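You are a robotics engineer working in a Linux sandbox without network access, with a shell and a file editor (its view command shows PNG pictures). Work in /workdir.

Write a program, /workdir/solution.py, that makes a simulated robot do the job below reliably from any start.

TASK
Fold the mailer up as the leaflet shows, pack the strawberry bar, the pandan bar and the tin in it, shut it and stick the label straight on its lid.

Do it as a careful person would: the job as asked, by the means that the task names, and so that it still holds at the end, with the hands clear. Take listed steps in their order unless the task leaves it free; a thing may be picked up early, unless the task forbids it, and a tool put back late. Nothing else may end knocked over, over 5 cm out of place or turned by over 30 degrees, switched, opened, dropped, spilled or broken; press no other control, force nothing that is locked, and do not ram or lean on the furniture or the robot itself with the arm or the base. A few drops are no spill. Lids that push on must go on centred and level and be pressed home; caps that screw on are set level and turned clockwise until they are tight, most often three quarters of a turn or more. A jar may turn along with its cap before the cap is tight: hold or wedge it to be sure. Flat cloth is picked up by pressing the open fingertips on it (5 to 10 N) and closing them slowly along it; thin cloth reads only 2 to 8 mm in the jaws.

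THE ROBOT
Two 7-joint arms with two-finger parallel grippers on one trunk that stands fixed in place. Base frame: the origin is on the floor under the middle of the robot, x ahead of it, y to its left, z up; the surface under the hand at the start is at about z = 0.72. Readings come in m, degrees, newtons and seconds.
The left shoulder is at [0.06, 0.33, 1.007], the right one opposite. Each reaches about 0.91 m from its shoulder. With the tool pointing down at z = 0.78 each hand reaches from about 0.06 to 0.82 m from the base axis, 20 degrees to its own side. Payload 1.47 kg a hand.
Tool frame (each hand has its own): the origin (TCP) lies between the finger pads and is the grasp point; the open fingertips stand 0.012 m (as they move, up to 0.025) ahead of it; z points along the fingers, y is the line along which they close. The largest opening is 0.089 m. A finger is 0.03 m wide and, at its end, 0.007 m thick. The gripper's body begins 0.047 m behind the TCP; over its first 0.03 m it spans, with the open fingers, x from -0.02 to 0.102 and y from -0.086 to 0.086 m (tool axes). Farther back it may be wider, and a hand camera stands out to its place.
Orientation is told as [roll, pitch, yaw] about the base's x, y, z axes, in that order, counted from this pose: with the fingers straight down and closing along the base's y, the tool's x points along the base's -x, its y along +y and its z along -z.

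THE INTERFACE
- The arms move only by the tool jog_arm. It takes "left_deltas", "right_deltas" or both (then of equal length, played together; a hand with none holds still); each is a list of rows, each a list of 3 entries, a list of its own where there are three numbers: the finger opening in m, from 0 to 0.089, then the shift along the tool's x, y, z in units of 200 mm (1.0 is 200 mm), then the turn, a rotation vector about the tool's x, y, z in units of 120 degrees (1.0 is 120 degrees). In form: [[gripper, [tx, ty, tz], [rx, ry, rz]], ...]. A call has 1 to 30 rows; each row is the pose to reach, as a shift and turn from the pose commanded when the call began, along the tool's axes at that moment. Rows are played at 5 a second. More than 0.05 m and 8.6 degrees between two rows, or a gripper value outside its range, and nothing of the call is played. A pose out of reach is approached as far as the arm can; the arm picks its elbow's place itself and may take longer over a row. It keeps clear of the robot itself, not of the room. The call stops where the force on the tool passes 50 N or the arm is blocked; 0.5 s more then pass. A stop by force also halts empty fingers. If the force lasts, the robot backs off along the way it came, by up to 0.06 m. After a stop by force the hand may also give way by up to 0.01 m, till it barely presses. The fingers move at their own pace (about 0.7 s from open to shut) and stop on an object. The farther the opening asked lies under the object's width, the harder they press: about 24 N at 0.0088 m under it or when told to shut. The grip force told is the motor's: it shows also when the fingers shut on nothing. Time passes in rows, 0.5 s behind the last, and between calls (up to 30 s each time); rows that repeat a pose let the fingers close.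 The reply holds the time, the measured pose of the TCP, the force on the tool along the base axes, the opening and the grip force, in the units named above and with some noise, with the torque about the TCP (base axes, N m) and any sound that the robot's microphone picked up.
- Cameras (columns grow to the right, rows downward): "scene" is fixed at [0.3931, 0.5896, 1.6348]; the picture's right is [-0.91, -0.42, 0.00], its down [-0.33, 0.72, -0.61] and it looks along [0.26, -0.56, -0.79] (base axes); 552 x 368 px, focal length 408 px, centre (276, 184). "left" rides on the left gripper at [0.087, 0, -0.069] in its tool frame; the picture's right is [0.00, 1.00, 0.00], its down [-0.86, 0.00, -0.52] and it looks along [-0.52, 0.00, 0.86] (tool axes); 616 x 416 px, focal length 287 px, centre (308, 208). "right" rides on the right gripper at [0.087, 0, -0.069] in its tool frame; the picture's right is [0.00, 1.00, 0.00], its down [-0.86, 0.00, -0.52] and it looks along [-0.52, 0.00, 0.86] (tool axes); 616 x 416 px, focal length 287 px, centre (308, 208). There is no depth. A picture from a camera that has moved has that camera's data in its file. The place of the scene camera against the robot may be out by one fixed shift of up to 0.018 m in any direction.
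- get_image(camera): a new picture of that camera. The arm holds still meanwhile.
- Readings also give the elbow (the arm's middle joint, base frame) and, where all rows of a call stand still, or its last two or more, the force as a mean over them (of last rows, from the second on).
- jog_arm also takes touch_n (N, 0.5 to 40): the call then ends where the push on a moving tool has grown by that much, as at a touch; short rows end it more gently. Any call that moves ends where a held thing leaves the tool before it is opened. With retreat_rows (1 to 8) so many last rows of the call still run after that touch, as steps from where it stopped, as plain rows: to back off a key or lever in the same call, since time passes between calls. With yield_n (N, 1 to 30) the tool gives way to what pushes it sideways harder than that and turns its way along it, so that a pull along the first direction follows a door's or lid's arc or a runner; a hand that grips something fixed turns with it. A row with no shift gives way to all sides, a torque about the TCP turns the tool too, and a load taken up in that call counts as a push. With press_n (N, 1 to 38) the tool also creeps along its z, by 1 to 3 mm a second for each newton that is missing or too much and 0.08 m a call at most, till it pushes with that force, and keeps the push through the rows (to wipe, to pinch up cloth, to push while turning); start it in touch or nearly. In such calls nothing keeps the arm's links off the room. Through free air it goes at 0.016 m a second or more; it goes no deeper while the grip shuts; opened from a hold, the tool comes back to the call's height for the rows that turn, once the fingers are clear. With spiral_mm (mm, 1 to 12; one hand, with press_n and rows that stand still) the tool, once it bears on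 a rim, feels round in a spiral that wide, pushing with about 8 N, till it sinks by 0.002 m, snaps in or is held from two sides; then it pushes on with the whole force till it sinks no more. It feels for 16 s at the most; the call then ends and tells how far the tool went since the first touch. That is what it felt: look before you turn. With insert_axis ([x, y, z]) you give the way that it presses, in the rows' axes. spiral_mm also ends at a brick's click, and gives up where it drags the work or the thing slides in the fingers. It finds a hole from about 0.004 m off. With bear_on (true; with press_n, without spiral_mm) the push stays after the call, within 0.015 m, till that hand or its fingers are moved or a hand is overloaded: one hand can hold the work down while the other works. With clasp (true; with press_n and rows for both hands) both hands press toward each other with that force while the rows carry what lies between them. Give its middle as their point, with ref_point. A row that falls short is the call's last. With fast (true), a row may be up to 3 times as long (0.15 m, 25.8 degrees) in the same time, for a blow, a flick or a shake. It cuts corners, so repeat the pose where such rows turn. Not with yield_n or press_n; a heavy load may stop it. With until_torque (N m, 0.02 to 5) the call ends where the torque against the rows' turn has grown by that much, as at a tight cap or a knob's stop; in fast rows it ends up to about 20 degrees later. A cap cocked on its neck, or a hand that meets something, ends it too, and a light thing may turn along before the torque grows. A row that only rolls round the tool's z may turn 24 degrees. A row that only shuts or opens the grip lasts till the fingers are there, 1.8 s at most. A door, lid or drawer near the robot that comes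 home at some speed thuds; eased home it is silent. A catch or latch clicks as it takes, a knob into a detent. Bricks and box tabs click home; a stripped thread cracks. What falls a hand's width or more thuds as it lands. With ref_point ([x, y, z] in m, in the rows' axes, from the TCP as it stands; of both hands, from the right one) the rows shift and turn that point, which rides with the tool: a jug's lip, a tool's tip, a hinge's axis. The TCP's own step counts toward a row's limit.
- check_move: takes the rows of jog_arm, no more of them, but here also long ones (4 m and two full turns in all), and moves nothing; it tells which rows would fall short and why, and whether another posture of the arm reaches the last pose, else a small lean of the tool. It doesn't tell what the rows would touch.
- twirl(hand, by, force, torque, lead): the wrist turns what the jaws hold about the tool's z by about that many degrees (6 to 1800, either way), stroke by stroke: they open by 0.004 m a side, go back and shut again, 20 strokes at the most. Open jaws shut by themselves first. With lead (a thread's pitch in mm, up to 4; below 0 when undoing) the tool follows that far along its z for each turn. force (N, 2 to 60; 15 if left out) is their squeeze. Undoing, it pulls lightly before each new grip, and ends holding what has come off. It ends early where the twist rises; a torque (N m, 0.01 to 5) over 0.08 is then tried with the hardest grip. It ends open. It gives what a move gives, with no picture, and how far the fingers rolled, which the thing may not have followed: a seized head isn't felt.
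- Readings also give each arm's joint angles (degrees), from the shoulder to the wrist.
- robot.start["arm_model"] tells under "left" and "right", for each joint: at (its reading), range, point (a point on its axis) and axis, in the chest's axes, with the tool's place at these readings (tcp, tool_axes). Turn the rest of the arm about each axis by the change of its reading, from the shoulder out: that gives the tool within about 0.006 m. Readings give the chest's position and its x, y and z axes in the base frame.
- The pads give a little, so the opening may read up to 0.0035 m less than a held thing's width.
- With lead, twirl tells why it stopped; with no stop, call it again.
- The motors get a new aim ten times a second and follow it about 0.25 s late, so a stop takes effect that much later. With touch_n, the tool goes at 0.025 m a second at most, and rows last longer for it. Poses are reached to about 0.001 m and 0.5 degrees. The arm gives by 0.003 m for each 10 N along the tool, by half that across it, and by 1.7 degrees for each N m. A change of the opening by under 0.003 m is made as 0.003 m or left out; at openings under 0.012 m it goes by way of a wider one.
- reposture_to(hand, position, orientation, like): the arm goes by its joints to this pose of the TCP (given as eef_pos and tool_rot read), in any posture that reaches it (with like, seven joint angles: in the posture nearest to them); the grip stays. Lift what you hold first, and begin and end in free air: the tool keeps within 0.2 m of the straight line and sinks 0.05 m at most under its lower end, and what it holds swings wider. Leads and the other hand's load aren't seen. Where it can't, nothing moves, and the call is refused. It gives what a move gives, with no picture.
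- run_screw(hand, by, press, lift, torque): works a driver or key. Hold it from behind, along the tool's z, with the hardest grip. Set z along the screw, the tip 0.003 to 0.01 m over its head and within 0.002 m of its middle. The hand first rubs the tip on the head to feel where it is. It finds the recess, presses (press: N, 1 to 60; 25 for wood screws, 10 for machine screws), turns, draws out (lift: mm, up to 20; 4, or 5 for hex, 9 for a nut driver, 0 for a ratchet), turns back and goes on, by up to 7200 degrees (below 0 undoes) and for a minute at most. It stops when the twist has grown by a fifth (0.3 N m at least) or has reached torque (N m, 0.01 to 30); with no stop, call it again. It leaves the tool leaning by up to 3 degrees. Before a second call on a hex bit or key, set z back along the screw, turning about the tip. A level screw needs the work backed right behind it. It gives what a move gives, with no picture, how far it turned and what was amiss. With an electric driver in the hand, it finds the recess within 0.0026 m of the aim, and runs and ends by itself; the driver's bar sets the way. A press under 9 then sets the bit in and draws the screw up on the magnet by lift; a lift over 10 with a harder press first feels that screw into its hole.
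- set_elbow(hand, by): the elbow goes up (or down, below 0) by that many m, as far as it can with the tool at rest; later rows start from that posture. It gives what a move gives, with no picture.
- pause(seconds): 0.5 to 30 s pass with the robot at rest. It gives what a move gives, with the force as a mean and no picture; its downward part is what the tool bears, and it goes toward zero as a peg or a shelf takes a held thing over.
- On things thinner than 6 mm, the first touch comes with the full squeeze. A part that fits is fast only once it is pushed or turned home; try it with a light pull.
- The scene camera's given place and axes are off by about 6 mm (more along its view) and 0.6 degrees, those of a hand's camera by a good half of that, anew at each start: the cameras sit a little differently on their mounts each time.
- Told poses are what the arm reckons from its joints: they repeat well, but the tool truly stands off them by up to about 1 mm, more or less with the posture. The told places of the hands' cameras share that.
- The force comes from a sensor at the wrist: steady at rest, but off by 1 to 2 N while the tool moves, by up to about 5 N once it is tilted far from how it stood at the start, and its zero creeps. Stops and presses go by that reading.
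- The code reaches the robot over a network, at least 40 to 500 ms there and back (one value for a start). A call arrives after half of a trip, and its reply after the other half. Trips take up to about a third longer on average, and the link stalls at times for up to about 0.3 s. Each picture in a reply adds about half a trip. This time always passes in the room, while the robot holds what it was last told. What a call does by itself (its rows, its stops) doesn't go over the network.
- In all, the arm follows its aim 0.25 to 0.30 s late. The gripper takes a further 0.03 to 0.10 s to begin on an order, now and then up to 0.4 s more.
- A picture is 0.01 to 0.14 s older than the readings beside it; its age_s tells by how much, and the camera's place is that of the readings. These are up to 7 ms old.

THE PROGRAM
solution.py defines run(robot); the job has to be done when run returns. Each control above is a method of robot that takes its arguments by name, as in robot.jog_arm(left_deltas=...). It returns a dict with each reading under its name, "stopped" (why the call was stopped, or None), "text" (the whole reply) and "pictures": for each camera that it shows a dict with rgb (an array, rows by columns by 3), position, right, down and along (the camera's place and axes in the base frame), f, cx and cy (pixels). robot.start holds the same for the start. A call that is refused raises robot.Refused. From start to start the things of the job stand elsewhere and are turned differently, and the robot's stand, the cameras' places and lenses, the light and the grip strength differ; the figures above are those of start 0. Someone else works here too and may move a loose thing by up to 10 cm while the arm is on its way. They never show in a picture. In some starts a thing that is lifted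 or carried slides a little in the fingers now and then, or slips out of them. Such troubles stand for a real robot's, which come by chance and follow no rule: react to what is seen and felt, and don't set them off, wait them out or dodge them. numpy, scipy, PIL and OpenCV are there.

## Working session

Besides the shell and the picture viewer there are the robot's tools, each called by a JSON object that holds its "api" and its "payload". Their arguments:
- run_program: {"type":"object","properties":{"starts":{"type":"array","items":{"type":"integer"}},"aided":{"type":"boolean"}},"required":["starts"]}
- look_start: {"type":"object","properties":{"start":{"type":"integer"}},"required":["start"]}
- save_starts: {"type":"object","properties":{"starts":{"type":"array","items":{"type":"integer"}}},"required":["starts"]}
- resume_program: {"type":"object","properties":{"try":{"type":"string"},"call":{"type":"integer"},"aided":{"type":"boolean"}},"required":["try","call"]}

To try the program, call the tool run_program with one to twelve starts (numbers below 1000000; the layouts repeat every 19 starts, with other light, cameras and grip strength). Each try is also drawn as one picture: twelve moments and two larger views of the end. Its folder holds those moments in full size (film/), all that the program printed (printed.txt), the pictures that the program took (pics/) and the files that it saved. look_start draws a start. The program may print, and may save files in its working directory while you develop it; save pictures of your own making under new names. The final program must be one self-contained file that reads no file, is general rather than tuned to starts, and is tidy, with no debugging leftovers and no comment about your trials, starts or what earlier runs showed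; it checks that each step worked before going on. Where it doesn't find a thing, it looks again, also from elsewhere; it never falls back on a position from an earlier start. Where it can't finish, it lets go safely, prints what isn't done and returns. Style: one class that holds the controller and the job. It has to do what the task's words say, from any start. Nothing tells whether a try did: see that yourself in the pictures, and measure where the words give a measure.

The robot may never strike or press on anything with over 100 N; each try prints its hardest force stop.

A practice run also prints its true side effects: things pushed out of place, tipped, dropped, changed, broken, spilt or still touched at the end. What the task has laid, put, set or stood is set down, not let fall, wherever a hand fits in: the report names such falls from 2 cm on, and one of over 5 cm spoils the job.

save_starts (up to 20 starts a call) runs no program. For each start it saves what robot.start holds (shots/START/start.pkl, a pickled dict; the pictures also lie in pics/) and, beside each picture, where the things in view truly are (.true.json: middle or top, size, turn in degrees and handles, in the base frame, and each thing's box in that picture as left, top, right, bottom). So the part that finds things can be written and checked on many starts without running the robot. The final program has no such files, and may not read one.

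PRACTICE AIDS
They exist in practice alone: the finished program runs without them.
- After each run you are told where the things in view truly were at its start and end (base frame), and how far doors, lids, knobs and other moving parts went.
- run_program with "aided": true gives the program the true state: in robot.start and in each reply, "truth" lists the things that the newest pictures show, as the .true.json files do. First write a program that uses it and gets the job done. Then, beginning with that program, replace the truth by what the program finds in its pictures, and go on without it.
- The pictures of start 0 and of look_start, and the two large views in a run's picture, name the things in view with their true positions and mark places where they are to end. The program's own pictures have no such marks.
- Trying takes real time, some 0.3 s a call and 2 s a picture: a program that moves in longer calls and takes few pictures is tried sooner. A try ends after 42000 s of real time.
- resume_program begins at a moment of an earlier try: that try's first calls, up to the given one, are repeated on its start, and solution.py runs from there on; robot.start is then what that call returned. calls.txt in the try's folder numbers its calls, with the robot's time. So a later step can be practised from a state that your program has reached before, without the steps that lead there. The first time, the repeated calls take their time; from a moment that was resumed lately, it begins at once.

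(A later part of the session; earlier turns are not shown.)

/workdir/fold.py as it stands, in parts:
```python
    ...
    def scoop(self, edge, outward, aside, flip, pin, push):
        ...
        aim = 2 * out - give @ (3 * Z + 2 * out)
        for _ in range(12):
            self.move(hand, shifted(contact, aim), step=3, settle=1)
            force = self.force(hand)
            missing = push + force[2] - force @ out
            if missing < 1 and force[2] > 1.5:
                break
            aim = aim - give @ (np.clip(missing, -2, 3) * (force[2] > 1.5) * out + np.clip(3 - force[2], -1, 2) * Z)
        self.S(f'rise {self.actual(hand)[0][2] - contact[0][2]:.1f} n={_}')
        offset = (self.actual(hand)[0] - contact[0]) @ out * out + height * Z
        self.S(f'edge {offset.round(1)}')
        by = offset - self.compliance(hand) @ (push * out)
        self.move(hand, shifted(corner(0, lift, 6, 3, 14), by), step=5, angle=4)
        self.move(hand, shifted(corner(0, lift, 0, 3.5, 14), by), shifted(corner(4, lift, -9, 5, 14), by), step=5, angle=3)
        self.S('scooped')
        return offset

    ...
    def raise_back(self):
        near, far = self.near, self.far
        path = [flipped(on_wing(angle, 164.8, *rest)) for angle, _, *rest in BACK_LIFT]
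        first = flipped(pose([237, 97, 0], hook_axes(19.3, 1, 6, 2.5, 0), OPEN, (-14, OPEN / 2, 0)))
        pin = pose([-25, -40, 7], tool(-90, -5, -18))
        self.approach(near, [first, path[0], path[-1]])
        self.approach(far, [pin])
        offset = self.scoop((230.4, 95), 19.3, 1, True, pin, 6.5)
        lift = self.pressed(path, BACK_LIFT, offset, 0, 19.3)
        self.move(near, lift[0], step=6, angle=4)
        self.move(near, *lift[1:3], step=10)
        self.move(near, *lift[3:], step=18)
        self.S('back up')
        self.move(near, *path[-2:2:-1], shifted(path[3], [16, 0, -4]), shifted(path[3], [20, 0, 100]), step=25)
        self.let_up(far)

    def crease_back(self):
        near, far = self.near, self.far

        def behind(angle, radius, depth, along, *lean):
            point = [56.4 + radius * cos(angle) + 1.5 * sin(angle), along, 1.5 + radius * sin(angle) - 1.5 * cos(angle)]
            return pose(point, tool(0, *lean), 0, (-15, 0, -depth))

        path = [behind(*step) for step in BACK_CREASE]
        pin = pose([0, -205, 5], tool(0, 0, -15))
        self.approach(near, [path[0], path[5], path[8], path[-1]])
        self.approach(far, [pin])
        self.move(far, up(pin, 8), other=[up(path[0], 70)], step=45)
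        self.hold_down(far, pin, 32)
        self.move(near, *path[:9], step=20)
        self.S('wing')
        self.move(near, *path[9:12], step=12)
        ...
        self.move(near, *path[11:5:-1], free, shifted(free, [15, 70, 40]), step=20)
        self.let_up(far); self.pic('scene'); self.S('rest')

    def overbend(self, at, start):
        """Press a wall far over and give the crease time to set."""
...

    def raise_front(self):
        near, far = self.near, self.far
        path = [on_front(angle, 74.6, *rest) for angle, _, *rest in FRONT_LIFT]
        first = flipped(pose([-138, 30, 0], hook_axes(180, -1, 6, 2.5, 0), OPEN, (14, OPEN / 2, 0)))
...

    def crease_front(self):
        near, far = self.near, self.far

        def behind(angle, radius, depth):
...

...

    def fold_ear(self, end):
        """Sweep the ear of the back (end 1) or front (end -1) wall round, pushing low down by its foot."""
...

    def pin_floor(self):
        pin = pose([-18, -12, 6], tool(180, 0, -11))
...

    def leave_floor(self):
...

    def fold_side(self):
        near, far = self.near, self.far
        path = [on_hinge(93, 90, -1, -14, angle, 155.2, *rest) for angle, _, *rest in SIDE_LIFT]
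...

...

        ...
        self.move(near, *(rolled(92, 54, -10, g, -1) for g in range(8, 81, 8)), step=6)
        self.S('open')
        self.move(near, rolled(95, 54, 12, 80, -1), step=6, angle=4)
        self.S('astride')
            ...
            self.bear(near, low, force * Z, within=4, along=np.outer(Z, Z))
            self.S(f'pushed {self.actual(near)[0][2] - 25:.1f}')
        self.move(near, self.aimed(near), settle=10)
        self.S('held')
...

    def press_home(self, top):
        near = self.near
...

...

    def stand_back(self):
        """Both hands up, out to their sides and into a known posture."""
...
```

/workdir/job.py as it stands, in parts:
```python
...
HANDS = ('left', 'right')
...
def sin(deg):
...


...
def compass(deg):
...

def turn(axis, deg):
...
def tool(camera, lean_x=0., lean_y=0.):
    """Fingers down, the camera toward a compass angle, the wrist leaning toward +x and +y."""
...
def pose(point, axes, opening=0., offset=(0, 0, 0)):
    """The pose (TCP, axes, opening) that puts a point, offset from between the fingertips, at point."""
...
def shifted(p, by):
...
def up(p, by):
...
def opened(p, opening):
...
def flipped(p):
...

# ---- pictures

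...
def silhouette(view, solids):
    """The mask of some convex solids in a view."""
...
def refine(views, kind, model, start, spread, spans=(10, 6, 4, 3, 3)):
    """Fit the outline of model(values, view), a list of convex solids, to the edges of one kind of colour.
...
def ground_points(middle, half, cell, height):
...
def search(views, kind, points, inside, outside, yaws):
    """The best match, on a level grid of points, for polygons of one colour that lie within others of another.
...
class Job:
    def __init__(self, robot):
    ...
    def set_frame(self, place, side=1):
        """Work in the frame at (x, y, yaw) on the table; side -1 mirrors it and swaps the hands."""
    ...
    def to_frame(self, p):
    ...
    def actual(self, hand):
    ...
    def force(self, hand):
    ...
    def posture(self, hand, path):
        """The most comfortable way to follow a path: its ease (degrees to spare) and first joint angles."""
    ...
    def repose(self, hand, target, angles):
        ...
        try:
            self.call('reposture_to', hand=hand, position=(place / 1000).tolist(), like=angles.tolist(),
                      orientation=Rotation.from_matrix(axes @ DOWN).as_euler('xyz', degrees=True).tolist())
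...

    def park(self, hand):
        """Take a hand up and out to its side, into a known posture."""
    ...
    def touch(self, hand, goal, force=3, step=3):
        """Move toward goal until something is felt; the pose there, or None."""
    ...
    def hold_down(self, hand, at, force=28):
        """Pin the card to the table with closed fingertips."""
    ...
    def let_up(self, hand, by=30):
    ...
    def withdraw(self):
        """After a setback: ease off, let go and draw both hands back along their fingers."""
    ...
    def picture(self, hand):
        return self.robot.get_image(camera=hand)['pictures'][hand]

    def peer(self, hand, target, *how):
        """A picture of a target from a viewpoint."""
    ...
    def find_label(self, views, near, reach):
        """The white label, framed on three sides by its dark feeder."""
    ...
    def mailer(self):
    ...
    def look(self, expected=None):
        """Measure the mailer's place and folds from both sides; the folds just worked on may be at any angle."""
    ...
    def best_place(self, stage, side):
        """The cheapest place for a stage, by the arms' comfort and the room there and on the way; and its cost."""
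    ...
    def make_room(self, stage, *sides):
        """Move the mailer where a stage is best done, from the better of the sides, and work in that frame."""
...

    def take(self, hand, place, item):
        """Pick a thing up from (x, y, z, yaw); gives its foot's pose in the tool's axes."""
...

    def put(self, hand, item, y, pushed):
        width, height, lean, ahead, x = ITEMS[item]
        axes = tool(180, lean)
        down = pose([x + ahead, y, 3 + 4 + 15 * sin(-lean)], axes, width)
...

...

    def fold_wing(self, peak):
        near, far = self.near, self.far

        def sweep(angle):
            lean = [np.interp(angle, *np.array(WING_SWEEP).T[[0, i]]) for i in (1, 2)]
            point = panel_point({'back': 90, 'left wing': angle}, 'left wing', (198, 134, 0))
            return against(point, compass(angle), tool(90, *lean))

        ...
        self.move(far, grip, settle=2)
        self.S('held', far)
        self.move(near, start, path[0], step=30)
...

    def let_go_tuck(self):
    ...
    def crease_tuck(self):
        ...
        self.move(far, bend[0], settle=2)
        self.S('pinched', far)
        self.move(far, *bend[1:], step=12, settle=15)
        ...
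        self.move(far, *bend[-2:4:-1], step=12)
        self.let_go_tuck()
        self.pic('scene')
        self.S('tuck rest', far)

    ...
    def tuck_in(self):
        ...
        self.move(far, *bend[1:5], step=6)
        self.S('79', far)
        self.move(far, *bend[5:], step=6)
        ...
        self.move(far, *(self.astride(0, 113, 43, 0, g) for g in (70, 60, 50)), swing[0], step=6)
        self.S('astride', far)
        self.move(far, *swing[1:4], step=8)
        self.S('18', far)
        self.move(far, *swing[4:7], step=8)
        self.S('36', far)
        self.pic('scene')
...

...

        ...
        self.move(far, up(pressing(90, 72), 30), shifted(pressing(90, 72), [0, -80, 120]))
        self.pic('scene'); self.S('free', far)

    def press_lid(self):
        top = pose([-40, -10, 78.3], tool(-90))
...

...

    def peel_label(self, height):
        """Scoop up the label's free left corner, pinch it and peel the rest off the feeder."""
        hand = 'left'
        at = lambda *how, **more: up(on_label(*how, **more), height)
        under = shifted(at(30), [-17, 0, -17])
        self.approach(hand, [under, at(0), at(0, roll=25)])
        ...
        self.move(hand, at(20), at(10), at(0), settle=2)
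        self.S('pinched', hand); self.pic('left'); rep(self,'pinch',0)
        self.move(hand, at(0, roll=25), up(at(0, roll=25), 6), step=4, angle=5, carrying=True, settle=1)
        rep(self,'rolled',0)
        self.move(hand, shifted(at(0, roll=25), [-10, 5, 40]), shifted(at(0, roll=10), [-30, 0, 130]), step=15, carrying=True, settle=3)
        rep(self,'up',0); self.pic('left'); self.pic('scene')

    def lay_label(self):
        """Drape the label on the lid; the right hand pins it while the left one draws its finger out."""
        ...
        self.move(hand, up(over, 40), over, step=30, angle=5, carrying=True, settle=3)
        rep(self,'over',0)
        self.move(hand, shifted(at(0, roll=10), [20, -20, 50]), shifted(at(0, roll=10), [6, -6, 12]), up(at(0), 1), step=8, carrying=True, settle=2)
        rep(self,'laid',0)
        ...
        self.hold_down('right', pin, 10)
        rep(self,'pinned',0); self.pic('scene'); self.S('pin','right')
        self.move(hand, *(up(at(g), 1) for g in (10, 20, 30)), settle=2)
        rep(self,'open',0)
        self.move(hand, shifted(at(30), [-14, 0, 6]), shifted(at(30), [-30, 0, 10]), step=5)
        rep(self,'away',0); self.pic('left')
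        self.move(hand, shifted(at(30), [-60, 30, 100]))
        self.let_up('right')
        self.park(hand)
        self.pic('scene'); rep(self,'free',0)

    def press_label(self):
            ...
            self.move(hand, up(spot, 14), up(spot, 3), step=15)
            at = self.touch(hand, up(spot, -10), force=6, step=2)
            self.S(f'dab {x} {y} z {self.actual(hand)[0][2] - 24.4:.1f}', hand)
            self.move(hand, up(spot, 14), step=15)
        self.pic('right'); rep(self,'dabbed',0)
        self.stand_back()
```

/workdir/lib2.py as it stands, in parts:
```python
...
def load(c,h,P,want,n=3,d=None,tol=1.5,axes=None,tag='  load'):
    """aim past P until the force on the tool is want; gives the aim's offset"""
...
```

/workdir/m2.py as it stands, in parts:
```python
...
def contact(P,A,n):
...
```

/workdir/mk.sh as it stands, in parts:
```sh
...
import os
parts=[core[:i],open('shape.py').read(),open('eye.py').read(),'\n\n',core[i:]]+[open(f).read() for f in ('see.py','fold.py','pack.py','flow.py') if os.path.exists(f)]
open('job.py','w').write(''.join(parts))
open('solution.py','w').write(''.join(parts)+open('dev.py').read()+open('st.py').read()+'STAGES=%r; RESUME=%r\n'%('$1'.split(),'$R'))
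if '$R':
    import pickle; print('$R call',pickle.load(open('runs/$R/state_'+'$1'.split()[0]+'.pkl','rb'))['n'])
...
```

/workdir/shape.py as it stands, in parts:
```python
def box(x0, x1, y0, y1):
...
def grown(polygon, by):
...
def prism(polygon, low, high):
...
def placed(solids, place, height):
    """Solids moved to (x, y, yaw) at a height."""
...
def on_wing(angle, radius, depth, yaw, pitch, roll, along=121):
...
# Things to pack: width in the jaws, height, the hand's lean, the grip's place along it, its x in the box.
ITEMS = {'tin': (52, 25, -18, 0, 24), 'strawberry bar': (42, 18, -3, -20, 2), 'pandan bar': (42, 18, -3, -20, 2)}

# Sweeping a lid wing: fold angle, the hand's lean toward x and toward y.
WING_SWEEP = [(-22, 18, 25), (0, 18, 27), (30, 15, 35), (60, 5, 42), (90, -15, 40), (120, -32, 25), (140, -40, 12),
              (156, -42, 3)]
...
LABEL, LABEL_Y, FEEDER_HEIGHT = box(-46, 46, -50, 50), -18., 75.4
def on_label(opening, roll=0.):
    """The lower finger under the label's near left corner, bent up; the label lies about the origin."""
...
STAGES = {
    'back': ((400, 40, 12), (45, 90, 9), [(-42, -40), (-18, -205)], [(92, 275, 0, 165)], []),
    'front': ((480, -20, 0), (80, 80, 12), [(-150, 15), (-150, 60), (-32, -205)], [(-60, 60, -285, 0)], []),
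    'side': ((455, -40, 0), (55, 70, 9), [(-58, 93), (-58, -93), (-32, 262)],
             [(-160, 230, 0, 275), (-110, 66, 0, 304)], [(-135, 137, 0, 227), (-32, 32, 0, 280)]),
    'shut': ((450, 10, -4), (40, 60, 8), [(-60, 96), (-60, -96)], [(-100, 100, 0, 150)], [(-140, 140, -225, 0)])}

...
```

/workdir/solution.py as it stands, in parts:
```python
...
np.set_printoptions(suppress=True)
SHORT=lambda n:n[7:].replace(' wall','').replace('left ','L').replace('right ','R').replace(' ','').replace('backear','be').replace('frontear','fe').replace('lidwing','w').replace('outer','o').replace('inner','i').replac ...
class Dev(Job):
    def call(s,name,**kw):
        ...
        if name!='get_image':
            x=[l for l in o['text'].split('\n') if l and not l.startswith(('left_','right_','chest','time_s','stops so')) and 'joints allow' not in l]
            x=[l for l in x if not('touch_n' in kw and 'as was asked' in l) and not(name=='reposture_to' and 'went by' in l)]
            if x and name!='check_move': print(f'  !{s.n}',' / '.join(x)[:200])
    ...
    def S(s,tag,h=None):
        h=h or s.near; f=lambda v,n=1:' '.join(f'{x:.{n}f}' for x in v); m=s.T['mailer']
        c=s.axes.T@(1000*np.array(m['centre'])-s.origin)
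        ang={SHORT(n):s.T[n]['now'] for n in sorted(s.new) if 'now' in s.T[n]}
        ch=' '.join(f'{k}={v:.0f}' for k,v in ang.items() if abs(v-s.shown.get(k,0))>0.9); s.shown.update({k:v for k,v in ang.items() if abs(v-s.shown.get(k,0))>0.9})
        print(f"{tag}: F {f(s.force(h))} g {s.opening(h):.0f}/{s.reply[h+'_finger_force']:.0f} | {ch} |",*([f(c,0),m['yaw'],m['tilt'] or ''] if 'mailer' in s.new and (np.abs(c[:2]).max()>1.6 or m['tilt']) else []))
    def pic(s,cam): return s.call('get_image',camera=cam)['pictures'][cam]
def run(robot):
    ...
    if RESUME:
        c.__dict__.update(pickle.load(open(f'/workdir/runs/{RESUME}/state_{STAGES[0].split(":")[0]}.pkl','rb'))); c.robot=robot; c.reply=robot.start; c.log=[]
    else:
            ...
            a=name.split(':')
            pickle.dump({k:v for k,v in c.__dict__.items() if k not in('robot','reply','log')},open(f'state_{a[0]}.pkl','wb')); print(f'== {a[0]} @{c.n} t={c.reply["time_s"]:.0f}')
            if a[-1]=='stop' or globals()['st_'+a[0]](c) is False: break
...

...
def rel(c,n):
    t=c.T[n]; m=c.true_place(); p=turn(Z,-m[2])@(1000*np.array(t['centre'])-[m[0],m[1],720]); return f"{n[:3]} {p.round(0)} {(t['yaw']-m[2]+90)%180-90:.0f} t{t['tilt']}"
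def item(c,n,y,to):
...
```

```bash
cd /workdir; python3 - <<'P'
s=open('shape.py').read()
s=s.replace("""    'shut': ((450, 10, -4), (40, 60, 8), [(-60, 96), (-60, -96)], [(-100, 100, 0, 150)], [(-140, 140, -225, 0)])}""",
"""    'pack': ((450, -20, -8), (45, 70, 14), [(-60, 96), (-60, -96)], [], [(-130, 130, -215, 0)]),
    'shut': ((455, 20, 8), (35, 35, 5), [(-60, 96), (-60, -96)], [(-100, 100, -140, 0)], [])}""")
s=s.replace('''
# Sweeping a lid wing''','''BAR = np.vstack([prism(box(-49.5, 49.5, -21, 21), 9, 9), prism(box(-44, 44, -18.5, 18.5), 1, 18)])
TIN = prism([26 * compass(angle)[:2] for angle in range(0, 360, 15)], 0, 25)

# Sweeping a lid wing''')
open('shape.py','w').write(s)

s=open('fold.py').read()
i=s.index("    def press_home("); j=s.index("    def stand_back(")
s=s[:i]+s[j:]
s=s.replace("""        near, far = self.near, self.far
        path = [flipped(on_wing(""","""        self.make_room('back', 1)
        near, far = self.near, self.far
        path = [flipped(on_wing(""")
s=s.replace("self.approach(near, [first, path[0], path[-1]])","self.approach(near, [first, path[0], path[-1]], 280)")
s=s.replace("""    def crease_back(self):
""","""    def crease_back(self):
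        self.make_room('back', 1)
""").replace("self.approach(near, [path[0], path[5], path[8], path[-1]])","self.approach(near, [path[0], path[5], path[8], path[-1]], 280)")
s=s.replace("        self.let_up(far); self.pic('scene'); self.S('rest')","        self.let_up(far)")
s=s.replace("""    def raise_front(self):
""","""    def raise_front(self):
        self.make_room('front', 1, -1)
""").replace("""    def crease_front(self):
""","""    def crease_front(self):
        self.make_room('front', 1, -1)
""").replace("""        self.let_up(far)
        self.stand_back()
""","""        self.let_up(far)
""")
s=s.replace("""    def pin_floor(self):""","""    def fold_ears(self, side):
        self.make_room('side', side)
        pin = self.pin_floor()
        self.move(self.far, up(pin, 8), step=45)
        self.hold_down(self.far, pin, 22)
        self.fold_ear(1)
        self.fold_ear(-1)
        self.leave_floor()

    def pin_floor(self):""")
s=s.replace("""    def fold_side(self):
""","""    def fold_side(self, side):
        self.make_room('side', side)
""")
for t in ("wing","wall","155","161","130","side 22","swap","astride","roll 52","eased","held"):
    s=s.replace(f"        self.S('{t}')\n","")
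s=s.replace("        self.S('open')\n","").replace("""        self.S(f'rise {self.actual(hand)[0][2] - contact[0][2]:.1f} n={_}')\n""","")
s=s.replace("""            self.S(f'pushed {self.actual(near)[0][2] - 25:.1f}')\n""","""        self.S(f'pushed {self.actual(near)[0][2] - 25:.1f}')\n""")
open('fold.py','w').write(s)

s=open('pack.py').read()
i=s.index("    def take("); j=s.index("    def put(")
s=s[:i]+'''    def spot(self, item, view, near, reach, foot=None):
        """Where a thing lies in a view, as (x, y, yaw, height of its foot); None if it is not seen."""
        solid = TIN if item == 'tin' else BAR
        shape = cv2.convexHull(solid[:, :2].astype(np.float32))[:, 0]
        view.maps['tin'] *= 1 - cv2.dilate(silhouette(view, self.mailer()), np.ones((7, 7)))
        place, score = search([view], item, ground_points(near, reach, 3, self.table + 20), [shape], [grown(shape, 12)],
                              [0] if item == 'tin' else range(0, 180, 6))
        if foot is None:
            on_board = np.abs((place - self.board)[:2] @ turn(Z, self.board[2])[:2, :2]) < (100, 75)
            foot = 6. * on_board.all()
        place, support = refine([view], item, lambda v, _: placed([solid], v, self.table + foot), place, (8, 8, 8),
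                                (12, 8, 5, 4))
        self.report_item(item, place, score, support)
        return np.r_[place, foot] if score > 0.5 else None

    def grip_on(self, item, place):
        width, _, lean, ahead, _ = ITEMS[item]
        yaws = (-40, 0, 40) if item == 'tin' else (place[2], place[2] + 180)
        if item == 'tin':
            yaws = self.board[2] + np.array([0, 180])
        return [pose([*place[:2], place[3] + 4 + 15 * sin(-lean)] + compass(yaw) * ahead, turn(Z, yaw) @ tool(180, lean), width)
                for yaw in yaws]

    def take(self, item, attempt):
        """Find a thing, look again from just over it, and pick it up."""
        hand, width = 'right', ITEMS[item][0]
        self.park('left')
        self.set_frame((0, 0, 0))
        view = self.peer(hand, (self.board[0] - 40 * attempt, self.board[1], 0), 370 + 50 * attempt, 165 - 20 * attempt, 0, -8)
        place = self.spot(item, view, self.board, 280 + 60 * attempt)
        grip = None
        for _ in range(4):
            if place is None:
                raise RuntimeError(f'the {item} is not in sight')
            last, grips = grip, self.grip_on(item, place)
            if last is None or np.linalg.norm(last[0] - min(grips, key=lambda p: np.linalg.norm(p[1] - last[1]))[0]) > 25:
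                grip = max(grips, key=lambda p: self.posture(hand, [up(p, 200), p])[0])
                self.approach(hand, [grip], 290)
                self.move(hand, opened(up(grip, 70), width + 24), step=45)
            else:
                grip = min(grips, key=lambda p: np.linalg.norm(p[1] - last[1]))
                self.move(hand, opened(up(grip, 70), width + 24))
                break
            place = self.spot(item, self.snap(hand), place, 150)
        if self.touch(hand, opened(grip, width + 24), force=8, step=5):
            raise RuntimeError(f'something is in the way of the fingers at the {item}')
        for opening in (width + 4, width - 3):
            self.move(hand, opened(grip, opening), settle=3)
        self.S('grip', hand)
        self.move(hand, opened(up(grip, 30), width - 3), step=10, carrying=True, settle=3)
        self.S('lifted', hand)
        self.pic(hand)
        if self.reply[hand + '_finger_force'] < 4:
            raise RuntimeError(f'the {item} is not in the hand')

'''+s[j:]
s=s.replace("""    def put(self, hand, item, y, pushed):
        width, height, lean, ahead, x = ITEMS[item]
""","""    def put(self, item, y, pushed):
        hand = 'right'
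        width, height, lean, ahead, x = ITEMS[item]
        self.set_frame(self.place)
""")
s=s.replace("""    def fold_wing(self, peak):
        near, far = self.near, self.far
""","""    def fold_wing(self, side):
        self.set_frame(self.place, side)
        near, far = self.near, self.far
        peak = 156 if self.folds.get(near + ' wing', 0) < 70 else 163
""").replace("""        self.S('rest')

    def let_go""","""        self.let_go_tuck()

    def let_go""")
for t in ("'held', far","'38'","'140'","'pinched', far","'79', far","'astride', far","'18', far","'36', far"):
    s=s.replace(f"        self.S({t})\n","")
s=s.replace("        self.pic('scene')\n","").replace("        self.pic('scene'); self.S('free', far)\n","")
i=s.index("    def press_lid("); j=s.index("    def peel_label(")
s=s[:i]+'''    def shut_lid(self):
        self.set_frame(self.place, -1)
        self.crease_tuck()
        self.tuck_in()
        top = pose([-40, -10, 78.3], tool(-90))
        self.move(self.far, up(top, 30), up(top, 8), step=30, settle=2)
        self.touch(self.far, up(top, -9), force=10, step=2)
        self.S(f'pressed z {self.actual(self.far)[0][2] - 24.4:.1f}', self.far)
        self.move(self.far, up(top, 40))
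        self.let_up(self.near)

    # ---- label

'''+s[j:]
s=s.replace('''    def peel_label(self, height):''','''    def peel_label(self):''').replace('''        at = lambda *how, **more: up(on_label(*how, **more), height)
''','''        at = lambda *how, **more: up(on_label(*how, **more), FEEDER_HEIGHT + 0.6)
        self.park('right')
        self.set_frame((0, 0, 0))
        self.label = self.find_label([self.peer(hand, (*self.label[:2], FEEDER_HEIGHT), 300, 200, -5)], self.label, 200)
        self.set_frame(self.label)
''')
s=s.replace("""        hand = 'left'
        at = lambda *how, **more: shifted(on_label""","""        hand = 'left'
        self.set_frame(self.place)
        at = lambda *how, **more: shifted(on_label""")
s=s.replace("        self.S('pinched', hand); self.pic('left'); rep(self,'pinch',0)\n","        rep(self,'pinch',0)\n").replace("        rep(self,'up',0); self.pic('left'); self.pic('scene')\n","        rep(self,'up',0)\n        self.pic('left')\n")
s=s.replace("        rep(self,'pinned',0); self.pic('scene'); self.S('pin','right')\n","").replace("        rep(self,'open',0)\n","").replace("        rep(self,'away',0); self.pic('left')\n","").replace("        self.pic('scene'); rep(self,'free',0)\n","        rep(self,'free',0)\n").replace("        rep(self,'rolled',0)\n","").replace("        rep(self,'over',0)\n","")
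s=s.replace("""            at = self.touch(hand, up(spot, -10), force=6, step=2)
            self.S(f'dab {x} {y} z {self.actual(hand)[0][2] - 24.4:.1f}', hand)
""","""            self.move(hand, up(self.touch(hand, up(spot, -10), force=6, step=2) or spot, -2.5), settle=2)
""").replace("        self.pic('right'); rep(self,'dabbed',0)\n","        rep(self,'dabbed',0)\n")
open('pack.py','w').write(s)
P
cat > flow.py <<'P'

    # ---- the job

    def persist(self, step, tries=3):
        """Repeat a step that ends in a setback."""
        for attempt in range(tries):
            try:
                return step(attempt)
            except RuntimeError as setback:
                if attempt == tries - 1:
                    raise
                print(f'Trying again: {setback}.')
                self.withdraw()

    def work(self, action, *arguments, **wanted):
        """Work on the mailer and look at it, until each named fold has its least angle; the other is the usual one."""
        for _ in range(4):
            try:
                action(*arguments)
            except RuntimeError as setback:
                print(f'Looking again: {setback}.')
                self.withdraw()
            self.look({name: usual for name, (_, usual) in wanted.items()})
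            short = [name for name, (least, _) in wanted.items() if self.folds[name] < least]
            if not short:
                return
        raise RuntimeError(f'the {short[0]} fold does not hold')

    def fold_walls(self):
        self.work(self.raise_back, back=(30, 52))
        self.work(self.crease_back, back=(87, 93), lid=(-20, 3))
        self.work(self.raise_front, front=(28, 52))
        self.work(self.crease_front, front=(87, 93))

    def fold_sides(self):
        first = min((1, -1), key=lambda side: self.best_place('side', side)[1])
        for side in (first, -first):
            name = HANDS[side < 0]
            self.work(self.fold_ears, side, **{f'{name} {end} ear': (60, 80) for end in ('back', 'front')})
            self.work(self.fold_side, side, **{f'{name} {part}': (75, 90) for part in ('outer', 'top', 'inner')})

    def pack(self, item, y, pushed):
        def attempt_it(attempt):
            self.take(item, attempt)
            self.put(item, y, pushed)

        self.persist(attempt_it, 4)
        self.pic('right')
P
cat > dev.py <<'P'

import pickle
np.set_printoptions(suppress=True)
SHORT=lambda n:n.replace('mailer ','').replace(' wall','').replace('left ','L').replace('right ','R').replace(' ','').replace('backear','be').replace('frontear','fe').replace('lidwing','w').replace('wing','w').replace('outer','o').replace('inner','i').replace('flap','')
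class Dev(Job):
    def note(s,o,name):
        s.n+=1
        if o.get('truth'):
            s.new=set()
            for t in o['truth']: s.T[t['name']]=t; s.new.add(t['name'])
        s.log.append({k:v for k,v in o.items() if k!='pictures'}); s.log[-1].update(n=s.n,name=name)
    def call(s,name,**kw):
        try: o=getattr(s.robot,name)(**kw)
        except s.robot.Refused as e: s.n+=1; print(f'  !{s.n} refused',kw.get('hand'),str(e)[:70]); raise
        s.note(o,name); s.reply=o
        x=[l for l in o['text'].split('\n') if l and not l.startswith(('left_','right_','chest','time_s','stops so')) and 'joints allow' not in l]
        x=[l for l in x if not('touch_n' in kw and 'as was asked' in l) and not(name=='reposture_to' and 'went by' in l) and name!='pause']
        if x: print(f'  !{s.n}',' / '.join(x)[:150])
        return o
    def picture(s,cam):
        o=s.robot.get_image(camera=cam); s.note(o,'get_image'); s.rgb=o['pictures'][cam]['rgb']; return o['pictures'][cam]
    pic=picture
    def snap(s,h):
        v=Job.snap(s,h); v.rgb=s.rgb; return v
    def approach(s,h,path,*a,**k):
        e=Job.approach(s,h,path,*a,**k)
        if e<5 and VERBOSE: print('  ease',h,round(e))
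        return e
    def true_place(s):
        m=s.T['mailer']; return np.array([1000*m['centre'][0],1000*m['centre'][1],(m['yaw']+180)%180-90])
    def move(s,*a,**k):
        try: Job.move(s,*a,**k)
        except RuntimeError: s.S('STOP',a[0],1); s.pic('scene'); raise
    def S(s,tag,h=None,loud=0):
        h=h or s.near; f=lambda v,n=1:' '.join(f'{x:.{n}f}' for x in v); t=f"{tag}: F {f(s.force(h))} g {s.opening(h):.0f}/{s.reply[h+'_finger_force']:.0f}"
        if tag.startswith(('room','survey','label')) or 'board' in tag: t=tag; loud=not(tag.startswith('room') and tag.count(str(s.place.round()))==2)
        elif 'mailer' in s.T:
            m=s.T['mailer']; c=s.axes.T@(1000*np.array(m['centre'])-s.origin)
            ang={SHORT(n):s.T[n]['now'] for n in sorted(s.new) if 'now' in s.T[n] and n.startswith('mailer')}
            t+=' | '+' '.join(f'{k}={v:.0f}' for k,v in ang.items() if abs(v-s.shown.get(k,0))>1.5); s.shown.update({k:v for k,v in ang.items() if abs(v-s.shown.get(k,0))>1.5})
            if 'mailer' in s.new and (np.abs(c[:2]).max()>2.5 or m['tilt']): t+=f" | {f(c,0)} {m['yaw']} t{m['tilt']}"
        s.trace.append(f'{s.n} {t}')
        if VERBOSE or loud: print(t)
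    def report(s,views,folds,support,expected):
        tr={SHORT(n):t['now'] for n,t in s.T.items() if 'now' in t}; t=f'look@{s.n} s{support:.2f}'
        if 'mailer' in s.T: t+=f' err {(s.place-s.true_place()).round(1)}'
        t+=' '+' '.join(f"{SHORT(k)}={v:.0f}"+(f"({tr[SHORT(k)]:.0f})" if SHORT(k) in tr else '') for k,v in folds.items() if k in (expected or {}) or abs(v-tr.get(SHORT(k),v))>6)
        s.trace.append(t); print(t)
        pickle.dump(dict(views=[{**{k:getattr(v,k) for k in('hand','place','axes','focal','centre')},'known':v.known>0.5,'png':cv2.imencode('.png',v.rgb)[1],'cast':s.cast[v.hand]} for v in views],place=s.place,folds=s.folds,found=folds,expected=expected,T=dict(s.T)),open(f'look_{s.n}.pkl','wb'))
    def report_item(s,item,place,score,support):
        t=s.T.get(item); s.S(f'spot {item[:3]} {place.round()} {score:.2f} {support:.2f}'+(f" err {(place[:2]-1000*np.array(t['centre'][:2])).round(1)}" if t else ''),'right')
def run(robot):
    c=Dev.__new__(Dev)
    if RESUME:
        c.__dict__.update(pickle.load(open(f'/workdir/runs/{RESUME}/state_{STAGES[0].split(":")[0]}.pkl','rb'))); c.robot=robot; c.reply={**c.last,**robot.start}
    else:
        c.n=0; c.shown={}; c.T={t['name']:t for t in robot.start.get('truth') or []}; c.new=set(c.T); c.__init__(robot)
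    c.log=[]; c.trace=[]
    try:
        for name in STAGES:
            a=name.split(':'); c.last={k:v for k,v in c.reply.items() if k!='pictures'}
            pickle.dump({k:v for k,v in c.__dict__.items() if k not in('robot','reply','log','rgb')},open(f'state_{a[0]}.pkl','wb')); c.trace.append(f'== {a[0]} @{c.n} t={c.reply["time_s"]:.0f}')
            if VERBOSE: print(c.trace[-1])
            if a[-1]=='stop' or globals()['st_'+a[0]](c) is False: break
    except RuntimeError as e: print('GAVE UP',e)
    finally: pickle.dump(c.log,open('log.pkl','wb')); open('trace.txt','w').write('\n'.join(c.trace)+'\n')
P
cat > st.py <<'P'

def st_survey(c): c.persist(c.survey)
def st_back(c): c.work(c.raise_back, back=(30, 52))
def st_back2(c): c.work(c.crease_back, back=(87, 93), lid=(-20, 3))
def st_front(c): c.work(c.raise_front, front=(28, 52))
def st_front2(c): c.work(c.crease_front, front=(87, 93)); c.first=min((1, -1), key=lambda side: c.best_place('side', side)[1])
def ears(c,side): c.work(c.fold_ears, side, **{f'{HANDS[side<0]} {end} ear': (60, 80) for end in ('back', 'front')})
def wall(c,side): c.work(c.fold_side, side, **{f'{HANDS[side<0]} {part}': (75, 90) for part in ('outer', 'top', 'inner')})
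def st_ears(c): ears(c,c.first)
def st_side(c): wall(c,c.first)
def st_ears2(c): ears(c,-c.first)
def st_side2(c): wall(c,-c.first)
def rel(c,n):
    if n not in c.T: return n
    t=c.T[n]; m=c.true_place(); p=turn(Z,-m[2])@(1000*np.array(t['centre'])-[m[0],m[1],720]); return f"{n[:3]} {p.round(0)} {(t['yaw']-m[2]+90)%180-90:.0f} t{t['tilt']}"
def st_tin(c): c.make_room('pack',1); c.pack('tin',-8,-52)
def st_bar1(c): c.pack('strawberry bar',11,51)
def st_bar2(c): c.pack('pandan bar',-1,None); print(*[rel(c,n) for n in ITEMS],sep='; '); c.look(); c.make_room('shut',-1)
def st_wing1(c): c.work(c.fold_wing,1,**{'left wing':(86,92)})
def st_wing2(c): c.work(c.fold_wing,-1,**{'right wing':(86,92)})
def st_lid(c): c.work(c.shut_lid,lid=(85,91),tuck=(75,89))
def rep(c,tag,f0):
    t=c.T.get('label')
    if t: c.S(f"label {tag} g {c.opening('left'):.1f} {c.to_frame((1000*np.array(t['centre']),np.eye(3),0))[0].round()} {t['yaw']} t{t['tilt']}")
def st_peel(c): c.peel_label()
def st_lay(c): c.lay_label()
def st_dab(c): c.press_label()
ALL='survey back back2 front front2 ears side ears2 side2 tin bar1 bar2 wing1 wing2 lid peel lay dab'.split()
P
python3 - <<'P'
s=open('/workdir/mk.sh').read()
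s=s.replace("""'STAGES=%r; RESUME=%r\\n'%('$1'.split(),'$R'))""","""'a,b=%r; STAGES=(ALL+["end"])[ALL.index(a):(ALL+["end"]).index(b)]+[b+":stop"]; RESUME=%r; VERBOSE=${V:-0}\\n'%('$1'.split(),'$R'))""")
open('/workdir/mk.sh','w').write(s)
P
./mk.sh "survey end"; tail -1 solution.py; python3 -m pyflakes job.py 2>/dev/null | head
```

```text
a,b=['survey', 'end']; STAGES=(ALL+["end"])[ALL.index(a):(ALL+["end"]).index(b)]+[b+":stop"]; RESUME=''; VERBOSE=0
```

{"api": "run_program", "payload": {"starts": [38,52], "aided": true}}

```text
start 38: the program crashed; ended at 65 s after 39 calls; force stops 0; side effects: none; picture: runs/066_start38/film.png
truly, at the start (base frame, m): mailer middle [0.498, 0.005, 0.721], turned -72.0 degrees; strawberry bar middle [0.67, -0.221, 0.735], turned -121.0 degrees; mailer inside top [0.501, 0.006, 0.723], turned -72.0 degrees; pandan bar middle [0.735, -0.257, 0.735], turned -118.0 degrees; tin middle [0.65, -0.333, 0.738], turned -119.0 degrees; label middle [0.713, 0.31, 0.795], turned -79.0 degrees; mailer left lid wing middle [0.641, 0.167, 0.721], turned to 0.0 degrees (shut 90.0, open 0.0); label feeder middle [0.75, 0.317, 0.757], turned -79.0 degrees; mailer left back ear middle [0.55, 0.143, 0.721], turned to 0.0 degrees (shut 90.0, open 0.0); mailer lid middle [0.675, 0.062, 0.721], turned to 0.0 degrees (shut 90.0, open 0.0); mailer tuck flap middle [0.76, 0.09, 0.721], turned to -0.0 degrees (shut 90.0, open 0.0); mailer back wall middle [0.587, 0.034, 0.721], turned to -0.0 degrees (shut 90.0, open 0.0); mailer left wall top middle [0.445, 0.169, 0.721], turned to 0.0 degrees (shut 90.0, open 0.0); mailer left outer wall middle [0.457, 0.13, 0.721], turned to -0.0 degrees (shut 90.0, open 0.0); mailer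 left inner wall middle [0.433, 0.207, 0.721], turned to 0.0 degrees (shut 90.0, open 0.0); mailer right lid wing middle [0.708, -0.042, 0.721], turned to 0.0 degrees (shut 90.0, open 0.0)
truly, at the end (base frame, m): mailer middle [0.498, 0.005, 0.721], turned -72.0 degrees; strawberry bar middle [0.67, -0.221, 0.735], turned -121.0 degrees; mailer inside top [0.501, 0.006, 0.723], turned -72.0 degrees; pandan bar middle [0.735, -0.257, 0.735], turned -118.0 degrees; tin middle [0.65, -0.333, 0.738], turned -119.0 degrees; label middle [0.713, 0.31, 0.795], turned -79.0 degrees; barcode reader middle [0.49, 0.59, 0.742], turned -30.0 degrees; mailer left inner wall middle [0.433, 0.207, 0.721], turned to 0.0 degrees (shut 90.0, open 0.0); mailer left wall top middle [0.445, 0.169, 0.721], turned to 0.0 degrees (shut 90.0, open 0.0); mailer right inner wall middle [0.563, -0.197, 0.721], turned to 0.0 degrees (shut 90.0, open 0.0); mailer right front ear middle [0.445, -0.133, 0.721], turned to -0.0 degrees (shut 90.0, open 0.0); mailer left outer wall middle [0.457, 0.13, 0.721], turned to -0.0 degrees (shut 90.0, open 0.0); mailer right wall top middle [0.55, -0.158, 0.721], turned to 0.0 degrees (shut 90.0, open 0.0)
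truly, parts that move: mailer left lid wing turns from 90 (shut) to 0 (open) degrees: 0 at the start, 0 to 0 on the way, 0 at the end; mailer left back ear turns from 90 (shut) to 0 (open) degrees: 0 at the start, 0 to 0 on the way, 0 at the end; mailer lid turns from 90 (shut) to 0 (open) degrees: 0 at the start, 0 to 0 on the way, 0 at the end; mailer tuck flap turns from 90 (shut) to 0 (open) degrees: -0 at the start, -0 to -0 on the way, -0 at the end; mailer back wall turns from 90 (shut) to 0 (open) degrees: -0 at the start, -0 to -0 on the way, -0 at the end; mailer left wall top turns from 90 (shut) to 0 (open) degrees: 0 at the start, 0 to 0 on the way, 0 at the end; mailer left outer wall turns from 90 (shut) to 0 (open) degrees: -0 at the start, -0 to -0 on the way, -0 at the end; mailer left inner wall turns from 90 (shut) to 0 (open) degrees: 0 at the start, 0 to 0 on the way, 0 at the end
survey 0.92 0.92 [497.5   7.4  17.7   0.5  -0.    3.6   0.1  -0.2  -0.3   1.2  -1.8  -1.3
  -0.1  -0.3   0.3]
edge 383 board [ 677. -268.   60.] 0.73
label [717.4 308.3 -78.3] 0.73 0.72
Traceback (most recent call last):
  File "solution.py", line 1422, in run
    if a[-1]=='stop' or globals()['st_'+a[0]](c) is False: break
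                        ~~~~~~~~~~~~~~~~~~~~~^^^
  File "solution.py", line 1427, in st_back
    def st_back(c): c.work(c.raise_back, back=(30, 52))
                    ~~~~~~^^^^^^^^^^^^^^^^^^^^^^^^^^^^^
  File "solution.py", line 1329, in work
    action(*arguments)
    ~~~~~~^^^^^^^^^^^^
  File "solution.py", line 908, in raise_back
    self.make_room('back', 1)
    ~~~~~~~~~~~~~~^^^^^^^^^^^
  File "solution.py", line 822, in make_room
    side = min(sides, key=lambda s: self.best_place(stage, s)[1])
  File "solution.py", line 822, in <lambda>
    side = min(sides, key=lambda s: self.best_place(stage, s)[1])
                                    ~~~~~~~~~~~~~~~^^^^^^^^^^
  File "solution.py", line 803, in best_place
    ideal, leeway, supports, tall, low = STAGES[stage]
                                         ~~~~~~^^^^^^^
TypeError: list indices must be integers or slices, not str

start 52: the program crashed; ended at 62 s after 40 calls; force stops 0; side effects: none; picture: runs/066_start52/film.png
truly, at the start (base frame, m): mailer middle [0.524, 0.162, 0.721], turned -120.0 degrees; strawberry bar middle [0.676, -0.134, 0.735], turned -85.0 degrees; mailer inside top [0.527, 0.16, 0.723], turned -120.0 degrees; pandan bar middle [0.749, -0.125, 0.735], turned -82.0 degrees; tin middle [0.724, -0.237, 0.738], turned -83.0 degrees; label middle [0.733, 0.386, 0.795], turned -89.0 degrees; mailer left front ear middle [0.501, 0.308, 0.721], turned to -0.0 degrees (shut 90.0, open 0.0); mailer left wall top middle [0.61, 0.311, 0.721], turned to 0.0 degrees (shut 90.0, open 0.0); mailer left outer wall middle [0.589, 0.275, 0.721], turned to -0.0 degrees (shut 90.0, open 0.0); mailer left inner wall middle [0.63, 0.345, 0.721], turned to 0.0 degrees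 (shut 90.0, open 0.0); mailer right inner wall middle [0.418, -0.022, 0.721], turned to 0.0 degrees (shut 90.0, open 0.0); mailer right wall top middle [0.438, 0.013, 0.721], turned to 0.0 degrees (shut 90.0, open 0.0); mailer left back ear middle [0.662, 0.215, 0.721], turned to 0.0 degrees (shut 90.0, open 0.0); mailer front wall middle [0.443, 0.209, 0.721], turned to 0.0 degrees (shut 90.0, open 0.0); label feeder middle [0.77, 0.387, 0.757], turned -89.0 degrees; mailer right back ear middle [0.546, 0.016, 0.721], turned to 0.0 degrees (shut 90.0, open 0.0)
truly, at the end (base frame, m): mailer middle [0.524, 0.162, 0.721], turned -120.0 degrees; strawberry bar middle [0.676, -0.134, 0.735], turned -85.0 degrees; mailer inside top [0.527, 0.16, 0.723], turned -120.0 degrees; pandan bar middle [0.749, -0.125, 0.735], turned -82.0 degrees; tin middle [0.724, -0.237, 0.738], turned -83.0 degrees; label middle [0.733, 0.386, 0.795], turned -89.0 degrees; mailer left front ear middle [0.501, 0.308, 0.721], turned to -0.0 degrees (shut 90.0, open 0.0); mailer front wall middle [0.443, 0.209, 0.721], turned to 0.0 degrees (shut 90.0, open 0.0); mailer left outer wall middle [0.589, 0.275, 0.721], turned to -0.0 degrees (shut 90.0, open 0.0); mailer left wall top middle [0.61, 0.311, 0.721], turned to 0.0 degrees (shut 90.0, open 0.0); mailer left inner wall middle [0.63, 0.345, 0.721], turned to 0.0 degrees (shut 90.0, open 0.0); mailer right front ear middle [0.386, 0.109, 0.721], turned to -0.0 degrees (shut 90.0, open 0.0)
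truly, parts that move: mailer left front ear turns from 90 (shut) to 0 (open) degrees: -0 at the start, -0 to -0 on the way, -0 at the end; mailer left wall top turns from 90 (shut) to 0 (open) degrees: 0 at the start, 0 to 0 on the way, 0 at the end; mailer left outer wall turns from 90 (shut) to 0 (open) degrees: -0 at the start, -0 to -0 on the way, -0 at the end; mailer left inner wall turns from 90 (shut) to 0 (open) degrees: 0 at the start, 0 to 0 on the way, 0 at the end; mailer right inner wall turns from 90 (shut) to 0 (open) degrees: 0 at the start, 0 to 0 on the way, 0 at the end; mailer right wall top turns from 90 (shut) to 0 (open) degrees: 0 at the start, 0 to 0 on the way, 0 at the end; mailer left back ear turns from 90 (shut) to 0 (open) degrees: 0 at the start, 0 to 0 on the way, 0 at the end; mailer front wall turns from 90 (shut) to 0 (open) degrees: 0 at the start, 0 to 0 on the way, 0 at the end
survey 0.88 0.90 [523.1 162.9 -30.2   0.3  -1.6 -13.5  -0.    0.1   0.4  -0.1   2.3   1.6
  -0.4  -0.4  -0.1]
edge 383 board [ 708. -172.   95.] 0.77
label [734.3 386.3   0.6] 0.69 0.60
Traceback (most recent call last):
  File "solution.py", line 1422, in run
    if a[-1]=='stop' or globals()['st_'+a[0]](c) is False: break
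                        ~~~~~~~~~~~~~~~~~~~~~^^^
  File "solution.py", line 1427, in st_back
    def st_back(c): c.work(c.raise_back, back=(30, 52))
                    ~~~~~~^^^^^^^^^^^^^^^^^^^^^^^^^^^^^
  File "solution.py", line 1329, in work
    action(*arguments)
    ~~~~~~^^^^^^^^^^^^
  File "solution.py", line 908, in raise_back
    self.make_room('back', 1)
    ~~~~~~~~~~~~~~^^^^^^^^^^^
  File "solution.py", line 822, in make_room
    side = min(sides, key=lambda s: self.best_place(stage, s)[1])
  File "solution.py", line 822, in <lambda>
    side = min(sides, key=lambda s: self.best_place(stage, s)[1])
                                    ~~~~~~~~~~~~~~~^^^^^^^^^^
  File "solution.py", line 803, in best_place
    ideal, leeway, supports, tall, low = STAGES[stage]
                                         ~~~~~~^^^^^^^
TypeError: list indices must be integers or slices, not str
```

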